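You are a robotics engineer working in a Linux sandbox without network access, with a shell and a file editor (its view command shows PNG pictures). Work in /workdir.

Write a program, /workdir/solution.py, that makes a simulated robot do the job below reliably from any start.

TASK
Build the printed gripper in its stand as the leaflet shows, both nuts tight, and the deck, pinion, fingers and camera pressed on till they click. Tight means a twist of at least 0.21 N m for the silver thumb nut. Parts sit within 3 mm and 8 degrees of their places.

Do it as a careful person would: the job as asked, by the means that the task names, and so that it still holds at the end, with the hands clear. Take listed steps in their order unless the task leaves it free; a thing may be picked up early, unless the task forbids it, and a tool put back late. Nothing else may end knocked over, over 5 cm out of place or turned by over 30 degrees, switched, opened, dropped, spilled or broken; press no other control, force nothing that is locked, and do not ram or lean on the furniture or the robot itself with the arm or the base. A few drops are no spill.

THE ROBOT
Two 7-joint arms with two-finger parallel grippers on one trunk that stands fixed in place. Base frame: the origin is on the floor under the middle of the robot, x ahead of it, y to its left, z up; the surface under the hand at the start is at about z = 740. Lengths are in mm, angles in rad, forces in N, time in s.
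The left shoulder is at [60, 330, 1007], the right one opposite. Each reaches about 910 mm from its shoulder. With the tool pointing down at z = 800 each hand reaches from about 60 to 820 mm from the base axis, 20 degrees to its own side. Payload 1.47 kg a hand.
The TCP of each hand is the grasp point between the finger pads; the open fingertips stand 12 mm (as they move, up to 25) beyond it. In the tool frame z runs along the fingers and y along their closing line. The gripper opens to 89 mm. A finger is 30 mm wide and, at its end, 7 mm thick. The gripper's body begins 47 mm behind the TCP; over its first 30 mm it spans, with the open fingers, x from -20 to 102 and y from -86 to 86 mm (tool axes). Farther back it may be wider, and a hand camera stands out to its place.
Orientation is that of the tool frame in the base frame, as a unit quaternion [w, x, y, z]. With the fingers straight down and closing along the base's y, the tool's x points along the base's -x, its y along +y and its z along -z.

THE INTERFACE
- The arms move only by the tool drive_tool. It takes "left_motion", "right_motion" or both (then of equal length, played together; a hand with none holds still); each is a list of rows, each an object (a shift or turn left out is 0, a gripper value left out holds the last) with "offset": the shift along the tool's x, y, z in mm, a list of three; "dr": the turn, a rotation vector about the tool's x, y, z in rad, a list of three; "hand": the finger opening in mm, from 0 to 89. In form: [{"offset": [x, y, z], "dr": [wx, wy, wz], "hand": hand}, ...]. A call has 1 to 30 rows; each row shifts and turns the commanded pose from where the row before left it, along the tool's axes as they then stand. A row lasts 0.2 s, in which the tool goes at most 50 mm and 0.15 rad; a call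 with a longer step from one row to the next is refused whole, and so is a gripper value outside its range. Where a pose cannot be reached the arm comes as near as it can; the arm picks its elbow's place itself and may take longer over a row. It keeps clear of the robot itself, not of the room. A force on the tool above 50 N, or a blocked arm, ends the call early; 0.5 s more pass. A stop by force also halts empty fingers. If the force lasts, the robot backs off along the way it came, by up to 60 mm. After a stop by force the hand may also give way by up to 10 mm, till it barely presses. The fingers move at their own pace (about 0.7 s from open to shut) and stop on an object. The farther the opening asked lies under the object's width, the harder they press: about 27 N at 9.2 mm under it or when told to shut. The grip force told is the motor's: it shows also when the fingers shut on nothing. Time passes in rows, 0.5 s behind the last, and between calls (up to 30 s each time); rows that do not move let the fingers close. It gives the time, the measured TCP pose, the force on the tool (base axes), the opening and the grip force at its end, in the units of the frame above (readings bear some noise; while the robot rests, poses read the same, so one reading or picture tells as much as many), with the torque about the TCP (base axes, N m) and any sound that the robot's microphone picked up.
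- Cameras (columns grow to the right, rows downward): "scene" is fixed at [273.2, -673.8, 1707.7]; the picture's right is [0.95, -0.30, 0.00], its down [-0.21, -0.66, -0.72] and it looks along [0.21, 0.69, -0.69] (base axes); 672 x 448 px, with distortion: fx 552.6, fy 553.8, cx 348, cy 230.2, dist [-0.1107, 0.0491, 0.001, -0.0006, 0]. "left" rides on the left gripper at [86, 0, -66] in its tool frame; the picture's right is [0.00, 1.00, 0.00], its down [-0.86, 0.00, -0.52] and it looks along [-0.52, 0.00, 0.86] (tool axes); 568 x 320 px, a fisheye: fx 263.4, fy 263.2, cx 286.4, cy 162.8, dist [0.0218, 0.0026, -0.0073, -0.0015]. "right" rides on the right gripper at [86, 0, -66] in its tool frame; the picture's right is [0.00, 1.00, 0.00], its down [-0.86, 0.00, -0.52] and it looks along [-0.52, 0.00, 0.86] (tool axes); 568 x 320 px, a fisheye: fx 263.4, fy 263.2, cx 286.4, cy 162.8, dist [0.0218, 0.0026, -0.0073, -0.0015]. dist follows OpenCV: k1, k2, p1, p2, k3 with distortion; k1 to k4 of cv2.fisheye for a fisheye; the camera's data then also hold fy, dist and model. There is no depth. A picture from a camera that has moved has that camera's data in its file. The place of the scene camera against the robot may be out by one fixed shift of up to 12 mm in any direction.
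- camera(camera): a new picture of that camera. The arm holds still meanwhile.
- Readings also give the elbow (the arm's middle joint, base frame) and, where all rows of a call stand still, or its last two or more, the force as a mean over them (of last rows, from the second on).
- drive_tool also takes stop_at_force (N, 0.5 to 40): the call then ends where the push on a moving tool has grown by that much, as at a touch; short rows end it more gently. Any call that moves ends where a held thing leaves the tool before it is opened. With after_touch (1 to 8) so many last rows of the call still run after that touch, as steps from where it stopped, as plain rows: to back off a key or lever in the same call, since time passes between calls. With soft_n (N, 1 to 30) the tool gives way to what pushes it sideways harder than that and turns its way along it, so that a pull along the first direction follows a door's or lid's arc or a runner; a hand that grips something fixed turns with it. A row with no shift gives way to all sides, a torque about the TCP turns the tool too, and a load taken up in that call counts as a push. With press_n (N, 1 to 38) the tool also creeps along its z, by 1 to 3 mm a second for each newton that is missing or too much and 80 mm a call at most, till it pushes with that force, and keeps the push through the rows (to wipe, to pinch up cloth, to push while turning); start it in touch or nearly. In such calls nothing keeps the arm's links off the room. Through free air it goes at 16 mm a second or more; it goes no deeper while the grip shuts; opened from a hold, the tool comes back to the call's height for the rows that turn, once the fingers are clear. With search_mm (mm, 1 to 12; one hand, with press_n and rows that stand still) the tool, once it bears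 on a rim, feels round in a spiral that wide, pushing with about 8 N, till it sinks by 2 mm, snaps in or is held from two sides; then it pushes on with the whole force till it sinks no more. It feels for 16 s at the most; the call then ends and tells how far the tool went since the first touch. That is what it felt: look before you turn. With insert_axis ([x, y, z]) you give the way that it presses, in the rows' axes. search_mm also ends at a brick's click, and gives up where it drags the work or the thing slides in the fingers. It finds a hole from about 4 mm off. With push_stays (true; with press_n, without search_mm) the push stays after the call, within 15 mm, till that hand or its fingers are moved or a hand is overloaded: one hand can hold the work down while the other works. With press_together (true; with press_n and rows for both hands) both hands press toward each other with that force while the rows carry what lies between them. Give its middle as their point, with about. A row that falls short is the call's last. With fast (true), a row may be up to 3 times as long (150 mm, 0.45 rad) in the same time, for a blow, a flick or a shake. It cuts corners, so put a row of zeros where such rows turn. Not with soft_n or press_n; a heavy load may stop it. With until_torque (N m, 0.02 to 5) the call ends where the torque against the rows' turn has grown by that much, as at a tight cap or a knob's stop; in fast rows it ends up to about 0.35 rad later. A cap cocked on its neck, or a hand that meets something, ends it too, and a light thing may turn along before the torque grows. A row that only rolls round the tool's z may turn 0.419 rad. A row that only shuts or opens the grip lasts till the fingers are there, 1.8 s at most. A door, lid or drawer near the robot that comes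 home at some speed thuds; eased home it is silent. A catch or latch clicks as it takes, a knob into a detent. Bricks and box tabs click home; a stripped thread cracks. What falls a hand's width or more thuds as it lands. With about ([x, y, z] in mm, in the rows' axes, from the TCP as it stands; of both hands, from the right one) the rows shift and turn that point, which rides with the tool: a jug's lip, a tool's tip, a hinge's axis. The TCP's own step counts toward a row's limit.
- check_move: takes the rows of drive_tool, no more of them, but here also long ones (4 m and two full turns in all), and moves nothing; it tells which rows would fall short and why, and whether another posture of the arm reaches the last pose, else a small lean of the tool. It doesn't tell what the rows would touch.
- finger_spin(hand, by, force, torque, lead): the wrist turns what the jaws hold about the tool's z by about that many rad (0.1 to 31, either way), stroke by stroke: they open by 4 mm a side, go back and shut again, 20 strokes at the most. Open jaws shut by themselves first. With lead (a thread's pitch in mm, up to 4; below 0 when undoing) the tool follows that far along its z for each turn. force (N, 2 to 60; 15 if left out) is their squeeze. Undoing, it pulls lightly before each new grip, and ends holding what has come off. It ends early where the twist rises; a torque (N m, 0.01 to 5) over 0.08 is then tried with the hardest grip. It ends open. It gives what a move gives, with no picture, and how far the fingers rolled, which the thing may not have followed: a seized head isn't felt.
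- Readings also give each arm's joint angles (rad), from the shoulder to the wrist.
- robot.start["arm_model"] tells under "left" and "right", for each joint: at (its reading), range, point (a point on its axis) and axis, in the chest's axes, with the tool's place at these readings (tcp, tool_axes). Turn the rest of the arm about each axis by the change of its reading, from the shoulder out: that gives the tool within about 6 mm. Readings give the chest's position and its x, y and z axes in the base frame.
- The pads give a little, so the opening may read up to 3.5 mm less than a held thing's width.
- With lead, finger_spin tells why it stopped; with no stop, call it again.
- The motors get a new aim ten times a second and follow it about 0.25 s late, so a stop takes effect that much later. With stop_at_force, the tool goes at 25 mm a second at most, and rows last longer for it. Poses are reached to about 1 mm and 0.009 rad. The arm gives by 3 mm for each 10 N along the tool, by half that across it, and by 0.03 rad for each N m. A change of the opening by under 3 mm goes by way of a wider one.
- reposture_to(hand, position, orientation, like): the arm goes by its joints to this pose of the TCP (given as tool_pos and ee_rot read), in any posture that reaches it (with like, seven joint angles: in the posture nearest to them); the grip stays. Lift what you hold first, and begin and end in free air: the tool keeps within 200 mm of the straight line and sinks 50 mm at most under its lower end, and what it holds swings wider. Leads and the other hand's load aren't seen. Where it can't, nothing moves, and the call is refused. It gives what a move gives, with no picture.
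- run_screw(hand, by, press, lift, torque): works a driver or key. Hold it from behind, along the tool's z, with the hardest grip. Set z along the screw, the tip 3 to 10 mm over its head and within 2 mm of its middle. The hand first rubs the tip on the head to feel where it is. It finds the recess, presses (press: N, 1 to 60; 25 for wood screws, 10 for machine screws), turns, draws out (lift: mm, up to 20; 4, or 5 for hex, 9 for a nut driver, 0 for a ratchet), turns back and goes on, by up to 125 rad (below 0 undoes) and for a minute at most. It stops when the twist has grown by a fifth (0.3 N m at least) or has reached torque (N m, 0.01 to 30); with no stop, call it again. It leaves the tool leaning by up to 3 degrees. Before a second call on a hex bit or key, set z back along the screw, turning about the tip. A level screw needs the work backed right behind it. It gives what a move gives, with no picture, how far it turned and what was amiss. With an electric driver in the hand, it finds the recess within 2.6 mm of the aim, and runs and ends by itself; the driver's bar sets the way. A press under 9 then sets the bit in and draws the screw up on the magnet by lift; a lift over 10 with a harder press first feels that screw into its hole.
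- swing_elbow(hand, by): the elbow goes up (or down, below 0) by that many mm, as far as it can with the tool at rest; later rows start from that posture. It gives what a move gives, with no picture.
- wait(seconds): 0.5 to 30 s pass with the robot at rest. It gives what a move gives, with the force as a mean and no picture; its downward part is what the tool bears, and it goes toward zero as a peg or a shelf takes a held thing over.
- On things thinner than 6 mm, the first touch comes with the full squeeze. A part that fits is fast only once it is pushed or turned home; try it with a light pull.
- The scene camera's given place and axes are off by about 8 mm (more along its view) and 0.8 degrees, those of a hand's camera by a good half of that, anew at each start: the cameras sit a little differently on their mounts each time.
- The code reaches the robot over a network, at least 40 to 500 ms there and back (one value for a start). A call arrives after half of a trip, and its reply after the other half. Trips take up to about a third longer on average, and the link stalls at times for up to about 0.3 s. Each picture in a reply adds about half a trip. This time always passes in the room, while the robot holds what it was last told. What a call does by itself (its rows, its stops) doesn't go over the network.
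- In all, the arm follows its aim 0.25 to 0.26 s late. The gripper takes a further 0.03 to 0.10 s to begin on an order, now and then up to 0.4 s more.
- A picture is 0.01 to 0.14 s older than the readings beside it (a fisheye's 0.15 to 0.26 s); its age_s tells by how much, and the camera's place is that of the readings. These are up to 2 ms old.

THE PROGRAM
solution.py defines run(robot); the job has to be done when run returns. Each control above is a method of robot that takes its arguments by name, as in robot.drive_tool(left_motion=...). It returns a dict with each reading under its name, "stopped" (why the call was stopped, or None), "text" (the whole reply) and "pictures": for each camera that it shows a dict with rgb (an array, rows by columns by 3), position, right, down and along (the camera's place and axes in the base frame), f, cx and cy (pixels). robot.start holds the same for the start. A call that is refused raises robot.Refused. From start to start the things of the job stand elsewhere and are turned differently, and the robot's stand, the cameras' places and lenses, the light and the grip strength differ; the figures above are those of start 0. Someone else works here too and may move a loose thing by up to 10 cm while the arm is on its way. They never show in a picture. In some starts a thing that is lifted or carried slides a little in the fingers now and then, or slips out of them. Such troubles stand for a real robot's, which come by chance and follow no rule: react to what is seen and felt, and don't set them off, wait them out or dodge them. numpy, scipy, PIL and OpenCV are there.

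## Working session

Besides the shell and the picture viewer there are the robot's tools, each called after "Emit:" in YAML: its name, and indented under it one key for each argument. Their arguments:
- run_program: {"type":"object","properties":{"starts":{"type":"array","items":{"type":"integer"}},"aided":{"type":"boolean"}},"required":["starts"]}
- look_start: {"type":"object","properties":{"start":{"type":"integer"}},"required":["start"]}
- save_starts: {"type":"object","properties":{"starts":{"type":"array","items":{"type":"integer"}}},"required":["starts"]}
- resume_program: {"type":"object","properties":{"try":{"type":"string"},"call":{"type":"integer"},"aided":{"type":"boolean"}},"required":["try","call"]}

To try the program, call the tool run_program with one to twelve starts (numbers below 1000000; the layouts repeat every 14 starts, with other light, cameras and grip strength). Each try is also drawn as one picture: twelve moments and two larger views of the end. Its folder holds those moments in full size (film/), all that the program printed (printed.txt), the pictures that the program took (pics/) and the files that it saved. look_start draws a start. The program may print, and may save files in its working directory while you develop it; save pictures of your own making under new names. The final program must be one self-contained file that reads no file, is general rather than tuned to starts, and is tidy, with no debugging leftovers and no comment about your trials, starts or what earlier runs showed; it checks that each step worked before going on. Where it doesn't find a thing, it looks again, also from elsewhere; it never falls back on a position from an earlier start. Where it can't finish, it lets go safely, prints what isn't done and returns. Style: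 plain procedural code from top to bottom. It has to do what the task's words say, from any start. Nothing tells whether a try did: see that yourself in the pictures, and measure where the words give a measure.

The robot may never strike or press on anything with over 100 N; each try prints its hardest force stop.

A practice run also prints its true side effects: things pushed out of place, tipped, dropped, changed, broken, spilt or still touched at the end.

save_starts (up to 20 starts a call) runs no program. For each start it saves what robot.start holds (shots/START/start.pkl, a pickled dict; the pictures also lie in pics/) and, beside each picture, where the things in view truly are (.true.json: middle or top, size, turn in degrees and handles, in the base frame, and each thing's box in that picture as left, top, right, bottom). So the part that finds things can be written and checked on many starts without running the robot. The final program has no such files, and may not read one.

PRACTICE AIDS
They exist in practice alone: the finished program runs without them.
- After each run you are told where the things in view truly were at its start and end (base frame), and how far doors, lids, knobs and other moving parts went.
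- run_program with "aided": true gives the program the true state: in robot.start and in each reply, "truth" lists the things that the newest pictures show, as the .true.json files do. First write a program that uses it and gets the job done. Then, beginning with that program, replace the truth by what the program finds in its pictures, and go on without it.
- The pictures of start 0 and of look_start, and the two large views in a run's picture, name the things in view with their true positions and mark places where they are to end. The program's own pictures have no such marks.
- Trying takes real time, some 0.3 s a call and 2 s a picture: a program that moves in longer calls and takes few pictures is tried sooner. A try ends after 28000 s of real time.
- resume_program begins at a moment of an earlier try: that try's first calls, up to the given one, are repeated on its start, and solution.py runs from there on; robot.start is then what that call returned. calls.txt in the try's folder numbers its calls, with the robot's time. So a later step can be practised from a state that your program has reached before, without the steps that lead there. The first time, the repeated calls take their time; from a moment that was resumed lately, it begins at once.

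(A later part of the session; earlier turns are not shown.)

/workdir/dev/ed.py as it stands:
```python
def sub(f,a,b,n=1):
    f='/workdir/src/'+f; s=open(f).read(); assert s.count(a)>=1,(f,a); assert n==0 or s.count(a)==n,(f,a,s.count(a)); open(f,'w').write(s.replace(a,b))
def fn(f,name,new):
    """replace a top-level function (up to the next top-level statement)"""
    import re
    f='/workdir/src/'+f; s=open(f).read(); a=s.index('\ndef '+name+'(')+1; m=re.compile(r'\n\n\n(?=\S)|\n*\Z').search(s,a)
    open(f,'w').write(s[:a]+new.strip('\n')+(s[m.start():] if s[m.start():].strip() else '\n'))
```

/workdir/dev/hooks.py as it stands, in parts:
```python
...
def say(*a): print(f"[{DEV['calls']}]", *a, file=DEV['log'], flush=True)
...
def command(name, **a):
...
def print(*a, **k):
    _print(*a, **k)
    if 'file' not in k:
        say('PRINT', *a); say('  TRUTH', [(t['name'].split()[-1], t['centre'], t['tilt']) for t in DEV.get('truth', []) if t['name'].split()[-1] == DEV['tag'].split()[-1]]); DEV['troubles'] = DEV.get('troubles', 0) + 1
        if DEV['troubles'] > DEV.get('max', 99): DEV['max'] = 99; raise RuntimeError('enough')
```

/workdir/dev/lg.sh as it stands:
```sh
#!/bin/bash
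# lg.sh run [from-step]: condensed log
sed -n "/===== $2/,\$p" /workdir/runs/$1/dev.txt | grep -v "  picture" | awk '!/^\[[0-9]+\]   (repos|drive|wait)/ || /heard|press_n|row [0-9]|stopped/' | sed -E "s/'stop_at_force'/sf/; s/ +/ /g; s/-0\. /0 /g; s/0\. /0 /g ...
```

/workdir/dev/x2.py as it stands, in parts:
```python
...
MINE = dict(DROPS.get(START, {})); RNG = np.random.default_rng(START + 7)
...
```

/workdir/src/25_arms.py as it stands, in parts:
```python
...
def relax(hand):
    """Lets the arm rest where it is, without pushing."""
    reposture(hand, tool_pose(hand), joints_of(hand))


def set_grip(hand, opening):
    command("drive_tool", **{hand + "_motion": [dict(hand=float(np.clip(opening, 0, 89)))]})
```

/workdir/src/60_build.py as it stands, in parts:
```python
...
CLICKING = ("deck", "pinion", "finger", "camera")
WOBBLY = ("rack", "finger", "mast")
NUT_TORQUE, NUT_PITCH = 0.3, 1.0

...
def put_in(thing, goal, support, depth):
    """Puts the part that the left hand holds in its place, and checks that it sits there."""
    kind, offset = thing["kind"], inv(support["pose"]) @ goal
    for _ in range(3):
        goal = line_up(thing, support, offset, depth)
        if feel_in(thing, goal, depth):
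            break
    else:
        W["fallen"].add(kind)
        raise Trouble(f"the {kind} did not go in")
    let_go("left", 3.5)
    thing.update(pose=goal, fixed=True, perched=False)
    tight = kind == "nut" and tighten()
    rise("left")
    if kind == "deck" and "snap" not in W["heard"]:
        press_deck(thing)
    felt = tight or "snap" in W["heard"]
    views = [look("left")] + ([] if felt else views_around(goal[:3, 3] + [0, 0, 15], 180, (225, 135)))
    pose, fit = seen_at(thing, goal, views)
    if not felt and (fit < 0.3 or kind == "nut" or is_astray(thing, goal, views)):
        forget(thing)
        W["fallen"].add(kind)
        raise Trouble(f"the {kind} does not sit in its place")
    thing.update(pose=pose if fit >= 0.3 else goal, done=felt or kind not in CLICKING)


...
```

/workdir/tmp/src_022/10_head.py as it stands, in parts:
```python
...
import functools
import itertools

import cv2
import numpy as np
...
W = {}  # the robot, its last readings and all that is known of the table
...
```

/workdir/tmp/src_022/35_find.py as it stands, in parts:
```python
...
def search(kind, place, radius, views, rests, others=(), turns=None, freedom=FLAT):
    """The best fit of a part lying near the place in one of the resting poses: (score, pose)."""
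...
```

```bash
cd /workdir; cat dev/go.sh dev/build.sh dev/drops.py dev/ed.py; cat dev/x2.py; python3 - <<'E'
import re,glob
for f in sorted(glob.glob('runs/02[1-4]*/dev.txt')):
    tot=[];cur=0;zs=[]
    for l in open(f):
        if 'finge ' in l and "'by': 31" in l:
            cur+=float(re.search(r'rolled=([-\d.]+)',l)[1])
            if 'rose' in l or 'too hard' in l: tot.append((round(cur), re.search(r'\} \[([^\]]*)\]',l)[1].split(',')[2]));cur=0
    print(f.split('/')[1],tot)
E
```

```text
#!/bin/bash
# go.sh LAST [run checkpointname]  -> builds the dev program; prints the call to resume at
cd /workdir
R=None
if [ -n "$2" ]; then f=$(ls runs/$2/state_*_$3.pkl.gz | tail -1); R="'/workdir/$f'"; echo "resume $2 call $(basename $f | cut -d_ -f2)"; fi
sed -i "s|^RESUME = .*|RESUME = $R|; s|^LAST = .*|LAST = '$1'|" dev/x2.py
dev/build.sh x2.py
#!/bin/bash
# build.sh            -> final program
# build.sh a.py b.py  -> src + hooks + extra dev files
cd /workdir
if [ $# -eq 0 ]; then cat src/[0-9]*.py > solution.py; else (cat src/[0-9]*.py dev/hooks.py; for f in "$@"; do cat dev/$f; done) > solution.py; fi
python3 -m py_compile solution.py && wc -l solution.py
DROPS = {28: {'back rack': 'c'}, 29: {'front rack': 'c'}}
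def sub(f,a,b,n=1):
    f='/workdir/src/'+f; s=open(f).read(); assert s.count(a)>=1,(f,a); assert n==0 or s.count(a)==n,(f,a,s.count(a)); open(f,'w').write(s.replace(a,b))
def fn(f,name,new):
    """replace a top-level function (up to the next top-level statement)"""
    import re
    f='/workdir/src/'+f; s=open(f).read(); a=s.index('\ndef '+name+'(')+1; m=re.compile(r'\n\n\n(?=\S)|\n*\Z').search(s,a)
    open(f,'w').write(s[:a]+new.strip('\n')+(s[m.start():] if s[m.start():].strip() else '\n'))
RESUME = None
MAX = 14
LAST = 'camera'
DROPS = {}
try: exec(open('/workdir/dev/drops.py').read())
except OSError: pass
START = int(os.getcwd().split('start')[-1]) if 'start' in os.getcwd() else -1
MINE = dict(DROPS.get(START, {})); RNG = np.random.default_rng(START + 7)
def drop(thing):
    say('DROP', thing['kind']); W['robot'].drive_tool(left_motion=[dict(hand=min(89, thing['width'] + 25))]); DEV['calls'] += 1
    forget(thing); W['fallen'].add(thing['kind']); W['aim'].clear(); command('wait', seconds=1); raise Trouble('dropped on purpose')
_line_up = line_up
def line_up(thing, support, offset, depth):
    how = MINE.pop(DEV['tag'], None)
    if how == 'b':
        x, y = free_spots(thing, ())[0]; T = shift(x, y, W['table'] + 125) @ turn(z=RNG.uniform(120, 240)) @ turn(y=RNG.uniform(35, 60)) @ turn(x=RNG.uniform(-15, 15)) @ DOWN
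        travel('left', T); drop(thing)
    goal = _line_up(thing, support, offset, depth)
    if how == 'c': thing['in_hand'] = thing['in_hand'] @ shift(RNG.choice([-6.3, 6.3])); say('SHIFTED')
    if how == 'a':
        move('left', shift(*RNG.uniform(-6, 6, 2)) @ aim_of('left')); drop(thing)
    return goal
def run(robot):
    import traceback
    DEV['max'] = MAX
    try:
        if RESUME: resume(robot, RESUME)
        else:
            start_up(robot); DEV['tag'] = 'ready'; get_ready(); dump(); checkpoint('ready')
        for step in STEPS:
            if step[0] in W['built'] or step[1] not in W['built']: continue
            DEV['tag'] = step[0]; say('=====', step[0])
            try: build_step(*step)
            except Trouble as e:
                print('FAILED', e); dump()
                if step[0] in ('motor', 'pinion', 'cover'): break
                free_hands(); continue
            told(step[0].split()[-1]); dump(); checkpoint(step[0].replace(' ', ''))
            if step[0] == LAST: break
        clear_hands()
        DEV['max'] = 99; print('undone', [name for name, *_ in STEPS if not W["built"].get(name, {}).get("done")])
    except Exception:
        DEV['max'] = 99; say(traceback.format_exc()); print(traceback.format_exc()[-200:])
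    dump()
021_start0 [(38, ' 848.1')]
021_start10 []
021_start11 [(38, ' 847.6'), (39, ' 847.5')]
021_start12 [(37, ' 850.0'), (38, ' 848.3')]
021_start13 [(38, ' 849.8'), (38, ' 845.6')]
021_start3 []
021_start7 [(38, ' 848.6'), (38, ' 845.0')]
021_start8 []
021_start9 [(37, ' 852.4'), (38, ' 849.1')]
022_start14 [(38, ' 847.6'), (38, ' 847.4')]
022_start15 [(37, ' 848.0'), (38, ' 846.9')]
022_start16 [(38, ' 847.3'), (38, ' 845.3')]
022_start17 [(37, ' 849.7'), (42, ' 847.6')]
022_start18 [(38, ' 847.3'), (38, ' 847.5')]
022_start19 [(39, ' 847.2'), (38, ' 847.2')]
022_start20 []
022_start22 []
022_start24 [(38, ' 849.4'), (39, ' 850.1')]
023_start20 [(38, ' 847.7'), (39, ' 849.6')]
023_start21 [(37, ' 850.4'), (38, ' 845.5')]
023_start22 [(38, ' 851.6'), (38, ' 846.8')]
023_start23 [(37, ' 847.1'), (38, ' 847.1')]
023_start25 [(38, ' 849.9'), (38, ' 847.0')]
023_start26 [(48, ' 847.1'), (37, ' 845.3')]
023_start27 [(38, ' 848.6'), (38, ' 847.9')]
023_start28 [(38, ' 848.0'), (38, ' 847.0')]
023_start29 [(39, ' 849.2'), (38, ' 847.0')]
024_start28 [(39, ' 847.8'), (38, ' 847.2')]
024_start29 [(39, ' 847.3'), (38, ' 847.3')]
024_start30 [(39, ' 850.1'), (38, ' 847.6')]
024_start32 [(37, ' 849.9'), (38, ' 851.0')]
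024_start36 [(38, ' 849.7'), (38, ' 848.2')]
024_start37 [(62, ' 850.2'), (39, ' 847.6')]
024_start39 [(38, ' 850.0'), (38, ' 847.0')]
024_start40 [(37, ' 848.0'), (38, ' 845.7')]
024_start41 [(38, ' 847.5'), (38, ' 850.0')]
```

```bash
cd /workdir; grep -E "leant|blocked|no clear way|LOST|STOP" runs/024*/dev.txt | cut -c1-220 | head -40; echo; grep -E "PRINT" runs/024*/dev.txt | cut -c1-160
```

```text
runs/024_start37/dev.txt:[753] LOST reposture_to reposture_to was refused: it found no way there; nothing moved None [331.4, 289.0, 999.4] [475.9, -11.4, 899.4] 1744.9
runs/024_start39/dev.txt:[121] LOST reposture_to the case slipped out of the fingers None [620.3, 153.7, 854.6] [260.6, -369.9, 930.4] 245.8
runs/024_start39/dev.txt:[302] LOST reposture_to the rack slipped out of the fingers thud [492.7, 195.0, 874.7] [260.0, -371.5, 929.3] 607.5
runs/024_start39/dev.txt:[358] LOST reposture_to reposture_to was refused: it found no way there; nothing moved None [392.8, 378.2, 839.5] [260.9, -370.3, 930.4] 736.4
runs/024_start39/dev.txt:[389] LOST reposture_to the rack slipped out of the fingers None [603.2, 95.8, 871.3] [260.4, -369.5, 929.9] 806.1
runs/024_start39/dev.txt:[727] LOST reposture_to reposture_to was refused: it found no way there; nothing moved None [331.0, 289.5, 999.1] [421.3, -2.0, 870.9] 1762.3
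runs/024_start40/dev.txt:[142] LOST reposture_to the deck slipped out of the fingers thud [325.5, 338.9, 836.1] [259.4, -370.6, 930.3] 274.5
runs/024_start40/dev.txt:[477] LOST reposture_to the tip slipped out of the fingers None [533.1, 99.7, 899.3] [259.7, -370.4, 930.0] 1148.2
runs/024_start40/dev.txt:[593] LOST reposture_to reposture_to was refused: it found no way there; nothing moved None [328.9, 289.6, 999.2] [521.3, -126.2, 835.0] 1341.9
runs/024_start40/dev.txt:[724] LOST reposture_to the mast slipped out of the fingers None [329.3, 289.4, 999.3] [469.2, -1.4, 862.3] 1557.5

runs/024_start28/dev.txt:[216] PRINT back rack: the rack does not sit in its place
runs/024_start28/dev.txt:[706] PRINT undone []
runs/024_start29/dev.txt:[259] PRINT front rack: the rack does not sit in its place
runs/024_start29/dev.txt:[788] PRINT undone []
runs/024_start30/dev.txt:[64] PRINT case: the case is not as it was
runs/024_start30/dev.txt:[584] PRINT undone []
runs/024_start32/dev.txt:[626] PRINT undone []
runs/024_start36/dev.txt:[650] PRINT undone []
runs/024_start37/dev.txt:[306] PRINT left nut: the fingers did not shut on the nut
runs/024_start37/dev.txt:[395] PRINT left nut: the nut does not sit in its place
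runs/024_start37/dev.txt:[474] PRINT left nut: the nut is stuck on the gripper
runs/024_start37/dev.txt:[510] PRINT left nut: no nut was seen
runs/024_start37/dev.txt:[545] PRINT left nut: no nut was seen
runs/024_start37/dev.txt:[580] PRINT left nut: no nut was seen
runs/024_start37/dev.txt:[615] PRINT left nut: no nut was seen
runs/024_start37/dev.txt:[615] PRINT FAILED the left nut could not be put in
runs/024_start37/dev.txt:[870] PRINT undone ['left nut']
runs/024_start39/dev.txt:[121] PRINT case: the case slipped out of the fingers
runs/024_start39/dev.txt:[302] PRINT front rack: the rack slipped out of the fingers
runs/024_start39/dev.txt:[389] PRINT front rack: the rack slipped out of the fingers
runs/024_start39/dev.txt:[840] PRINT undone []
runs/024_start40/dev.txt:[142] PRINT deck: the deck slipped out of the fingers
runs/024_start40/dev.txt:[477] PRINT left tip: the tip slipped out of the fingers
runs/024_start40/dev.txt:[724] PRINT mast: the mast slipped out of the fingers
runs/024_start40/dev.txt:[886] PRINT undone []
runs/024_start41/dev.txt:[227] PRINT front rack: the fingers did not shut on the rack
runs/024_start41/dev.txt:[351] PRINT right nut: the fingers did not shut on the nut
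runs/024_start41/dev.txt:[749] PRINT undone []
```

```bash
cd /workdir; echo "DROPS = {}" > dev/drops.py; cp -r src tmp/src_024; python3 - <<'E'
import sys; sys.path.insert(0,'dev')
from ed import *
fn('60_build.py','tighten','''
def spin_nut(by, force, torque):
    """Turns the nut between the left hand's fingers. Returns how far they rolled, and the twist that stopped them."""
    rolled, stopped = 0.0, ""
    for _ in range(8):
        if not stopped and abs(rolled) < abs(by) - 1:
            reply = command("finger_spin", hand="left", by=float(np.clip(by - rolled, -31, 31)), force=force,
                            torque=torque, lead=float(np.sign(by) * NUT_PITCH))
            rolled, stopped = rolled + reply["fingers rolled"], reply["stopped"] or ""
    relax("left")
    slipping = re.search(r"at about ([\\d.]+) N m", stopped)
    return rolled, torque if "rose to the torque" in stopped else float(slipping[1]) if slipping else 0.0


def tighten():
    """Spins the nut down its stud. One that binds on the way is undone and started anew. Returns the twist reached."""
    rolled = 0.0
    for _ in range(4):
        more, twist = spin_nut(120, 15, NUT_TORQUE)
        rolled += more
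        if rolled > 200 or rolled > NUT_RUN and twist >= NUT_TIGHT:
            break
        if twist and rolled <= NUT_RUN:
            spin_nut(-rolled - 4, 40, 2 * NUT_TORQUE)
            set_grip("left", 35)
            rolled = twist = 0.0
    return twist
''')
sub('60_build.py','NUT_TORQUE, NUT_PITCH = 0.3, 1.0','NUT_TORQUE, NUT_TIGHT = 0.3, 0.23  # the twist asked for, and the least that counts as tight\nNUT_PITCH, NUT_RUN = 1.0, 28  # a nut turns more than so many rad on its way down')
sub('60_build.py','''    tight = kind == "nut" and tighten()
''','''    twist = tighten() if kind == "nut" else 0
''')
sub('60_build.py','felt = tight or "snap" in W["heard"]','felt = twist > 0 or "snap" in W["heard"]')
sub('60_build.py','done=felt or kind not in CLICKING)','done=twist >= NUT_TIGHT if kind == "nut" else felt or kind not in CLICKING)')
sub('10_head.py','import itertools\n','import itertools\nimport re\n')
E
cat dev/hooks.py | head -150; grep -n "stopped" -r runs/024_start37/*.txt | head -3; ls runs/024_start37
```

```text
# ================================================================ dev hooks
import pickle, time, os, resource
np.set_printoptions(precision=2, suppress=True, linewidth=170)
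DEV = dict(views=[], calls=0, log=open('dev.txt', 'w'), tag='')
def say(*a): print(f"[{DEV['calls']}]", *a, file=DEV['log'], flush=True)
def six(T): return np.r_[T[:3, 3], rotvec(T)]
_command, _as_view = command, as_view
def command(name, **a):
    t = time.time()
    try: r = _command(name, **a)
    except Trouble as e:
        DEV['calls'] += 'refused' not in str(e); say('LOST', name, e, W['read'].get('heard'), W['read']['left_tool_pos'], W['read']['right_tool_pos'], W['read']['time_s']); raise
    DEV['calls'] += 1
    h = a.get('hand') or ('right' if 'right_motion' in a else 'left' if 'left_motion' in a else DEV.get('hand', 'left')); DEV['hand'] = h
    if 'truth' in r: DEV['truth'] = r['truth']
    extra = [l for l in r['text'].split('\n') if l and not l.split(':')[0] in r and not l.startswith(('truth', 'chest'))]
    extra += [f'{k}={r[k]}' for k in r if k not in W['robot'].start and not k.startswith(('left joints', 'right joints', 'left_mean', 'right_mean', 'stopped', 'truth', 'pictures', 'text'))]
    if name != 'wait' or extra:
        say(f"  {name[:5]} {h[0]} n={len(a.get(h + '_motion', []))}", {k: v for k, v in a.items() if k not in ('left_motion', 'right_motion', 'position', 'orientation', 'like', 'hand')} or '',
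            r[h + '_tool_pos'], 'F', r[h + '_force'], 'M', r[h + '_moment'], 'w', r[h + '_grip_width'], r[h + '_finger_force'], (r['stopped'] or '').replace('the force on the tool changed by as much as was asked', 'TOUCH').split('; the commanded')[0].replace('stopped in ', '').replace(' (left hand)', ''), ' | '.join(extra)[:300])
    return r
def as_view(hand, picture):
    v = _as_view(hand, picture); v['tag'] = f"{len(DEV['views'])}:{DEV['tag']}"
    DEV['views'].append(0)
    with open('views.pkl', 'ab') as f: pickle.dump({k: v[k] for k in v if k != 'tone'} | dict(things=[dict(t) for t in W.get('things', [])], truth=DEV.get('truth')), f)
    return v
_look = look
_start_up = start_up
def start_up(robot):
    class R:
        def __getattr__(self, n): return getattr(robot, n)
        def camera(self, **a):
            r = robot.camera(**a)
            if 'truth' in r: DEV['truth'] = r['truth']
            return r
    _start_up(R())
def look(hand):
    v = _look(hand); DEV['calls'] += 1; say('  picture', v['tag']); return v
def state(): return {k: v for k, v in W.items() if k not in ('robot', 'read', 'room')} | dict(room=np.round(W['room']).astype(np.int16))
def checkpoint(name):
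    import gzip
    pickle.dump(state(), gzip.open(f"state_{DEV['calls']}_{name}.pkl.gz", 'wb')); say('CHECKPOINT', name, f'cpu {time.process_time():.0f}s', resource.getrusage(0).ru_maxrss // 1024, 'MB', time.strftime('%T'))
def dump(): pickle.dump(dict(views=None, W=state()), open('log.pkl', 'wb'))
def resume(robot, path):
    import gzip
    start_up(robot); W.update(pickle.load(gzip.open(path, 'rb')), read=robot.start); W['room'] = W['room'].astype(np.float32); [t.setdefault('perched', False) for t in W['things']]
    DEV['calls'] = int(path.split('state_')[1].split('_')[0])
def told(kind):
    S = inv(W['stand'])
    for t in DEV.get('truth', []):
        if t['name'].split()[-1] == kind: say('   truth', kind, apply(S, t['centre']).round(1), 'yaw', wrap(t['yaw'] - heading(W['stand'])).round(), 'tilt', t['tilt'], t['foot_top_z'])
def true_of(kind): return [(t['centre'], t['tilt']) for t in DEV.get('truth') or [] if t['name'].split()[-1] == kind]
def wrapped(name):
    f = globals()[name]
    def g(*a, **k):
        t = time.process_time(); before = a[0].get('in_hand') if a and isinstance(a[0], dict) else None
        r = f(*a, **k); t = time.process_time() - t
        if name == 'plan_fetch': say(name, a[0]['kind'], f'{t:.0f}s', r and (r['hand'], 'tilt', round(lean(a[0]['pose'] @ r['grip'] @ DOWN)), 'w', r['width'], 'to', r['landing'][0][:2, 3].round(), 'lean', round(lean(r['landing'][0]))))
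        elif name == 'inspect': say('inspect', a[0]['kind'], round(a[0]['score'], 2), r[:2, 3].round(), 'lean', round(lean(r)), 'moved', round(apart(r, a[0]['pose']), 1))
        elif name == 'check_hold' and before is not a[0]['in_hand']: say('SLID', a[0]['kind'], six(shift(z=-15) @ a[0]['in_hand'] @ inv(before) @ shift(z=15)).round(1))
        elif name == 'line_up': say('line_up', six(inv(a[1]['pose'] @ a[2]) @ r)[[0, 1, 5]].round(1))
        elif name == 'seen_at': say('seen_at', six(inv(a[1]) @ r[0])[[0, 1, 5]].round(1), round(r[1], 2))
        elif name == 'off_seat' and DEV.get('off') != DEV['calls']: DEV['off'] = DEV['calls']; say('off', r.round(1))
        elif name == 'find_things': say('found', f'{t:.0f}s', [(x['kind'], x['pose'][:2, 3].round().tolist(), round(lean(x['pose'])), round(float(x['score']), 2)) for x in W['things'] if not x['fixed'] and not x['hand']], 'missing', [k for k in COUNTS if missing(k)])
        elif name == 'study': say('study', a[0]['kind'], f'{t:.0f}s', round(a[0]['score'], 2), apply(a[0]['pose'], SHAPES[a[0]['kind']]['middle']).round(), 'lean', round(lean(a[0]['pose'])), 'TRUE', true_of(a[0]['kind']))
        elif name == 'find_fallen': say('find_fallen', f'{t:.0f}s', [(round(x['score'], 2), apply(x['pose'], SHAPES[x['kind']]['middle']).round(), 'lean', round(lean(x['pose']))) for x in W['things'] if x['perched']], 'TRUE', true_of(a[0]))
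        elif name == 'is_astray':
            k_, o_ = a[0]['kind'], known(a[0]); c_ = climb(k_, a[1], a[2], o_)
            say('is_astray', k_, r, f'{t:.0f}s', len(a[2]), round(judge(k_, a[1], a[2], o_, (1, 1, 1, 2, 2, 2))[0], 2), round(c_[0], 2), six(shift(*-SHAPES[k_]['middle']) @ inv(a[1]) @ c_[1] @ shift(*SHAPES[k_]['middle'])).round(1))
        elif name == 'tighten': say('tighten', r)
        elif name == 'is_caught': say('is_caught', r, round(a[1], 1), [(k, W['read'][k]) for k in W['read'] if k.startswith('left') and 'force' in k])
        elif name == 'find_stand': say('find_stand', r, [six(W['camera_error'][h]).round(1) for h in HANDS])
        return r
    globals()[name] = g
for _n in ('plan_fetch', 'inspect', 'check_hold', 'line_up', 'seen_at', 'off_seat', 'find_things', 'tighten', 'study', 'find_fallen', 'is_caught', 'find_stand', 'is_astray'): wrapped(_n)

_print = print
def print(*a, **k):
    _print(*a, **k)
    if 'file' not in k:
        say('PRINT', *a); say('  TRUTH', [(t['name'].split()[-1], t['centre'], t['tilt']) for t in DEV.get('truth', []) if t['name'].split()[-1] == DEV['tag'].split()[-1]]); DEV['troubles'] = DEV.get('troubles', 0) + 1
        if DEV['troubles'] > DEV.get('max', 99): DEV['max'] = 99; raise RuntimeError('enough')
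calls.txt
dev.txt
film
film.png
log.pkl
pics
printed.txt
solution.py
state_104_case.pkl.gz
state_131_motor.pkl.gz
state_169_deck.pkl.gz
state_189_pinion.pkl.gz
state_216_backrack.pkl.gz
state_243_frontrack.pkl.gz
state_270_cover.pkl.gz
state_296_rightnut.pkl.gz
state_59_ready.pkl.gz
state_639_rightfinger.pkl.gz
state_679_leftfinger.pkl.gz
state_710_righttip.pkl.gz
state_740_lefttip.pkl.gz
state_790_board.pkl.gz
state_840_mast.pkl.gz
state_863_camera.pkl.gz
views.pkl
```

```bash
cd /workdir; python3 - <<'E'
s=open('dev/x2.py').read()
s=s.replace("def run(robot):","""_cmd2 = command
def command(name, **a):
    r = _cmd2(name, **a)
    if name == 'finger_spin' and a['by'] > 0 and MINE.pop('bind', None): r['stopped'] = 'the twist at the wrist rose to the torque asked for'; say('BIND')
    return r
def run(robot):""")
open('dev/x2.py','w').write(s)
E
echo "DROPS = {37: {'bind': 1}}" > dev/drops.py; dev/go.sh "left nut" 024_start37 rightnut
```

```text
resume 024_start37 call 296
2063 solution.py
```

Emit:
resume_program:
  try: "024_start37"
  call: 296
  aided: true

```text
start 37: the program ran to its end; ended at 1259 s after 40 calls; force stops 0; side effects: none; picture: runs/025_start37/film.png
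truly, at the start (base frame, mm): motor case middle [562.0, 345.0, 764.0], turned 14.0 degrees; stepper motor middle [396.0, 30.0, 770.0], turned 8.0 degrees; deck cover middle [766.0, 209.0, 756.0], turned -94.0 degrees; camera mast middle [756.0, -121.0, 773.0], turned -76.0 degrees; driver board middle [653.0, 256.0, 746.0], turned 123.0 degrees; toothed rack middle [501.0, 378.0, 759.0], turned -81.0 degrees; rubber tip middle [507.0, 245.0, 752.0], turned 6.0 degrees; toothed rack middle [432.0, 270.0, 759.0], turned 142.0 degrees; rubber tip middle [505.0, 78.0, 752.0], turned 93.0 degrees; slide deck middle [726.0, 434.0, 755.0], turned 18.0 degrees; pinion middle [428.0, 197.0, 751.0], turned -146.0 degrees; wrist camera middle [688.0, 156.0, 753.0], turned 61.0 degrees; gripper finger middle [781.0, -221.0, 769.0], turned 14.0 degrees; silver thumb nut middle [439.0, 105.0, 751.0], turned -126.0 degrees; gripper finger middle [324.0, 67.0, 769.0], turned -144.0 degrees; silver thumb nut middle [518.0, 167.0, 751.0], turned 57.0 degrees
truly, at the end (base frame, mm): motor case middle [605.0, 140.0, 772.0], turned -91.0 degrees; deck cover middle [605.0, 140.0, 811.0], turned -90.0 degrees; camera mast middle [756.0, -121.0, 773.0], turned -76.0 degrees; driver board middle [492.0, 0.0, 746.0], turned 120.0 degrees; toothed rack middle [589.0, 149.0, 815.0], turned 91.0 degrees; rubber tip middle [507.0, 245.0, 752.0], turned 6.0 degrees; toothed rack middle [622.0, 131.0, 815.0], turned -91.0 degrees; rubber tip middle [505.0, 78.0, 752.0], turned 93.0 degrees; slide deck middle [603.0, 140.0, 805.0], turned -91.0 degrees; pinion middle [606.0, 140.0, 807.0], turned -60.0 degrees; wrist camera middle [688.0, 156.0, 753.0], turned 61.0 degrees; gripper finger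 middle [781.0, -221.0, 769.0], turned 14.0 degrees; silver thumb nut middle [606.0, 214.0, 825.0], turned 153.0 degrees; gripper finger middle [324.0, 67.0, 769.0], turned -144.0 degrees; silver thumb nut middle [469.0, 201.0, 751.0], turned 56.0 degrees; brown mailer left front ear middle [486.0, -484.0, 741.0], turned to -0.0 degrees (shut 90.0, open 0.0)
truly, parts that move: brown mailer left front ear turns from 90 (shut) to 0 (open) degrees: -0 at the start, -0 to -0 on the way, -0 at the end
undone ['right finger', 'left finger', 'right tip', 'left tip', 'board', 'mast', 'camera']
```

```bash
cd /workdir; dev/lg.sh 025_start37 "left nut" 260 | head -60; dev/lg.sh 024_start37 "right nut" 260 | head -60
```

```text
[296] ===== left nut
[301] inspect nut 0.64 [438. 105.] lean 0 moved 0.6
[311] line_up [-0.4 -0.6 -0.3]
[314] drive l n=17 {sf: 5} [606.5, 214.0, 852.9] F [-0.2, -0.1, -0.7] M [-0.01, 0.04, 0.0] w 27.9 18.8 row 11: TOUCH 
[314] off [0.3 0.3 5.5]
[316] finge l n=0 {'by': 31.0, 'force': 15, 'torque': 0.3, 'lead': 1.0} [605.5, 213.9, 849.5] F [0.2, 0.4, -1.3] M [0.0, -0.02, 0.01] w 41.9 0.0 fingers rolled=19.199 | strokes=7
[316] BIND
[318] finge l n=0 {'by': -23.199, 'force': 40, 'torque': 0.6, 'lead': -1.0} [603.4, 214.4, 855.7] F [-1.2, 0.3, 0.0] M [0.01, 0.03, 0.0] w 41.9 0.1 fingers rolled=-17.977 | strokes=6
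[319] finge l n=0 {'by': -5.222000000000001, 'force': 40, 'torque': 0.6, 'lead': -1.0} [604.5, 214.0, 861.2] F [-0.5, 0.1, 0.4] M [0.0, 0.03, 0.0] w 27.2 21.7 it has come off its thread and is still held fingers rolled=-4.381 | strokes=2
[322] finge l n=0 {'by': 31.0, 'force': 15, 'torque': 0.3, 'lead': 1.0} [605.5, 213.5, 859.8] F [0.1, 0.3, 0.1] M [0.01, 0.01, 0.0] w 41.4 0.1 fingers rolled=21.118 | strokes=7
[323] finge l n=0 {'by': 31.0, 'force': 15, 'torque': 0.3, 'lead': 1.0} [605.6, 213.2, 857.3] F [0.4, -0.6, 0.8] M [-0.03, 0.01, -0.02] w 41.4 0.1 fingers rolled=16.93 | strokes=6
[324] finge l n=0 {'by': 31.0, 'force': 15, 'torque': 0.3, 'lead': 1.0} [606.5, 214.2, 857.4] F [-0.4, -0.4, -0.6] M [0.01, 0.01, 0.0] w 41.4 0.0 fingers rolled=10.455 | strokes=8
[325] finge l n=0 {'by': 31.0, 'force': 15, 'torque': 0.3, 'lead': 1.0} [606.9, 214.4, 856.7] F [0.9, 0.8, 0.2] M [-0.01, 0.02, 0.02] w 42.3 0.1 it turns too hard, or the strokes slip, at about 0.29 N m fingers rolled=6.824 | strokes=7
[326] tighten 0.29
[329] seen_at [-0.8 -0.1 0 ] 0.47
[329] truth nut [-73.5 2.2 84.7] yaw -117.0 tilt 0 [813.0, 836.0]
[329] truth nut [ -60.7 -134.8 10.7] yaw 146.0 tilt 62 [734.0, 769.0]
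[329] CHECKPOINT leftnut cpu 4s 152 MB 07:46:50
[336] PRINT undone ['right finger', 'left finger', 'right tip', 'left tip', 'board', 'mast', 'camera']
[336] TRUTH [('nut', [606.0, 214.0, 825.0], 0), ('nut', [469.0, 201.0, 751.0], 62)]
[270] ===== right nut
[275] inspect nut 0.58 [516. 167.] lean 0 moved 0.6
[284] line_up [ 0.2 0 -0.1]
[287] drive l n=17 {sf: 5} [606.7, 66.0, 852.4] F [-0.3, 0.1, 0.7] M [-0.02, -0.04, 0.0] w 27.5 17.9 row 12: TOUCH 
[287] off [ 0.5 -0.4 4.6]
[289] finge l n=0 {'by': 31, 'force': 15, 'torque': 0.3, 'lead': 1.0} [605.6, 66.7, 850.6] F [0.3, -0.2, 0.7] M [-0.03, 0.01, 0.07] w 41.3 0.1 fingers rolled=19.373 | strokes=7
[290] finge l n=0 {'by': 31, 'force': 15, 'torque': 0.3, 'lead': 1.0} [604.1, 66.2, 850.1] F [-0.3, -0.7, -0.8] M [-0.02, 0.0, 0.0] w 40.8 0.1 fingers rolled=18.85 | strokes=8
[291] finge l n=0 {'by': 31, 'force': 15, 'torque': 0.3, 'lead': 1.0} [602.6, 66.5, 849.9] F [-0.2, 0.0, 0.0] M [0.01, -0.03, -0.02] w 41.6 0.2 fingers rolled=15.708 | strokes=6
[292] finge l n=0 {'by': 31, 'force': 15, 'torque': 0.3, 'lead': 1.0} [603.6, 65.8, 850.2] F [0.7, -0.9, 0.7] M [0.0, 0.01, 0.01] w 41.7 0.1 the twist at the wrist rose to the torque asked for fingers rolled=7.679 | strokes=6
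[293] tighten True
[296] seen_at [-1. 0.1 0 ] 0.52
[296] truth nut [ 35.3 -164.9 10.7] yaw -36.0 tilt 0 [740.0, 763.0]
[296] truth nut [74.5 0 84.7] yaw 140.0 tilt 0 [813.0, 836.0]
[296] CHECKPOINT rightnut cpu 149s 244 MB 06:41:36
[296] ===== left nut
[301] inspect nut 0.58 [438. 105.] lean 0 moved 0.6
[306] PRINT left nut: the fingers did not shut on the nut
[306] TRUTH [('nut', [428.0, 175.0, 751.0], 0), ('nut', [604.0, 66.0, 825.0], 0)]
[341] found 2s [('board', [474.0, -10.0], 90, 0.75), ('mast', [755.0, -120.0], 0, 0.68), ('camera', [686.0, 156.0], 0, 0.66), ('tip', [503.0, 78.0], 0, 0.66), ('tip', [506.0, 246.0], 0, 0.66), ('finger', [323.0, 67.0], 0, 0.6), ('finger', [780.0, -221.0], 0, 0
[351] study nut 5s 0.53 [426. 176. 752.] lean 0 TRUE [([428.0, 175.0, 751.0], 0), ([604.0, 66.0, 825.0], 0)]
[355] inspect nut 0.56 [426. 175.] lean 0 moved 0.9
[364] line_up [-0.4 -0.8 -0.3]
[367] drive l n=17 {sf: 5} [606.9, 214.5, 853.3] F [-0.3, -0.6, 0.2] M [0.01, -0.03, -0.01] w 27.7 19.0 row 11: TOUCH 
[367] off [0.7 0.5 5.4]
[369] is_caught False 0.3 [('left_force', [-0.1, 0.5, -0.5]), ('left_mean force', [0.0, 0.3, -0.36]), ('left_finger_force', 18.8)]
[369] off [ 0.9 0 11.6]
[372] drive l n=17 {sf: 5} [607.1, 214.5, 853.5] F [0.4, 0.3, 1.9] M [0.02, -0.02, -0.02] w 27.7 18.5 row 11: TOUCH 
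[372] off [0.9 0.5 5.6]
[374] is_caught False 0.3 [('left_force', [0.1, -0.2, -0.2]), ('left_mean force', [0.08, -0.12, -0.21]), ('left_finger_force', 18.8)]
[374] off [-0.1 0.5 10.9]
[377] drive l n=17 {sf: 5} [607.1, 214.7, 853.5] F [0.3, -0.6, 1.1] M [-0.01, -0.01, -0.01] w 27.7 18.3 row 10: TOUCH 
[377] off [0.9 0.7 5.6]
[379] finge l n=0 {'by': 31, 'force': 15, 'torque': 0.3, 'lead': 1.0} [605.3, 215.0, 850.9] F [-0.1, 0.2, 0.4] M [0.01, 0.01, -0.03] w 41.5 0.0 fingers rolled=19.199 | strokes=7
[380] finge l n=0 {'by': 31, 'force': 15, 'torque': 0.3, 'lead': 1.0} [604.6, 214.4, 848.1] F [-0.6, -0.1, 0.9] M [-0.03, -0.02, 0.01] w 41.5 0.1 fingers rolled=15.708 | strokes=6
[381] finge l n=0 {'by': 31, 'force': 15, 'torque': 0.3, 'lead': 1.0} [605.7, 214.9, 847.6] F [-0.3, 0.6, -0.2] M [-0.02, 0.02, -0.04] w 41.5 0.1 it turns too hard, or the strokes slip, at about 0.28 N m fingers rolled=3.665 | strokes=4
[383] finge l n=0 {'by': -31, 'force': 40, 'torque': 0.6, 'lead': -1.0} [604.1, 214.2, 851.0] F [0.3, 0.1, 0.7] M [0.06, 0.0, 0.0] w 41.5 0.0 fingers rolled=-16.93 | strokes=6
[385] tighten False
[395] seen_at [0.2 0.1 0 ] 0.51
[395] PRINT left nut: the nut does not sit in its place
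[395] TRUTH [('nut', [605.0, 214.0, 828.0], 0), ('nut', [606.0, 66.0, 825.0], 0)]
[430] found 12s [('board', [474.0, -9.0], 90, 0.67), ('tip', [505.0, 246.0], 0, 0.65), ('camera', [686.0, 157.0], 0, 0.64), ('mast', [755.0, -121.0], 0, 0.64), ('tip', [503.0, 78.0], 0, 0.64), ('block', [746.0, -90.0], 0, 0.61), ('finger', [780.0, -221.0], 0, 
[441] study nut 6s 0.05 [ 590 -327. 752.] lean 180 TRUE [([605.0, 214.0, 828.0], 0), ([606.0, 66.0, 825.0], 0)]
[461] find_fallen 41s [(np.float64(0.48), array([603., 215., 828.]), 'lean', 2)] TRUE [([605.0, 214.0, 828.0], 0), ([606.0, 66.0, 825.0], 0)]
[461] plan_fetch nut 1s ('left', 'tilt', 2, 'w', 28, 'to', array([410., 60.]), 'lean', 0)
[465] inspect nut 0.54 [604. 215.] lean 3 moved 0.3
[473] is_caught True 0 [('left_force', [-0.4, 1.8, 3.8]), ('left_finger_force', 20.1)]
[474] PRINT left nut: the nut is stuck on the gripper
[474] TRUTH [('nut', [605.0, 214.0, 828.0], 0), ('nut', [605.0, 66.0, 825.0], 0)]
[510] found 1s [('board', [474.0, -10.0], 90, 0.75), ('mast', [755.0, -121.0], 0, 0.68), ('tip', [506.0, 246.0], 0, 0.68), ('tip', [503.0, 78.0], 0, 0.66), ('camera', [686.0, 156.0], 0, 0.65), ('finger', [780.0, -221.0], 0, 0.62), ('block', [746.0, -90.0], 0, 
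[510] PRINT left nut: no nut was seen
[510] TRUTH [('nut', [605.0, 214.0, 828.0], 0), ('nut', [605.0, 66.0, 825.0], 0)]
[545] found 1s [('mast', [755.0, -121.0], 0, 0.69), ('camera', [686.0, 156.0], 0, 0.67), ('board', [474.0, -9.0], 90, 0.67), ('tip', [505.0, 246.0], 0, 0.65), ('tip', [503.0, 78.0], 0, 0.65), ('block', [746.0, -90.0], 0, 0.61), ('finger', [322.0, 67.0], 0, 0.5
[545] PRINT left nut: no nut was seen
[545] TRUTH [('nut', [605.0, 214.0, 828.0], 0), ('nut', [605.0, 66.0, 825.0], 0)]
[580] found 1s [('board', [474.0, -10.0], 90, 0.75), ('mast', [755.0, -121.0], 0, 0.68), ('tip', [503.0, 78.0], 0, 0.67), ('camera', [686.0, 156.0], 0, 0.65), ('tip', [506.0, 246.0], 0, 0.65), ('block', [746.0, -90.0], 0, 0.62), ('finger', [780.0, -221.0], 0, 
[580] PRINT left nut: no nut was seen
[580] TRUTH [('nut', [605.0, 214.0, 828.0], 0), ('nut', [605.0, 66.0, 825.0], 0)]
[615] found 1s [('board', [474.0, -10.0], 90, 0.67), ('camera', [686.0, 157.0], 0, 0.66), ('mast', [755.0, -121.0], 0, 0.65), ('tip', [505.0, 246.0], 0, 0.65), ('block', [746.0, -90.0], 0, 0.63), ('tip', [503.0, 78.0], 0, 0.62), ('finger', [780.0, -221.0], 0, 
[615] PRINT left nut: no nut was seen
[615] TRUTH [('nut', [605.0, 214.0, 828.0], 0), ('nut', [605.0, 66.0, 825.0], 0)]
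```

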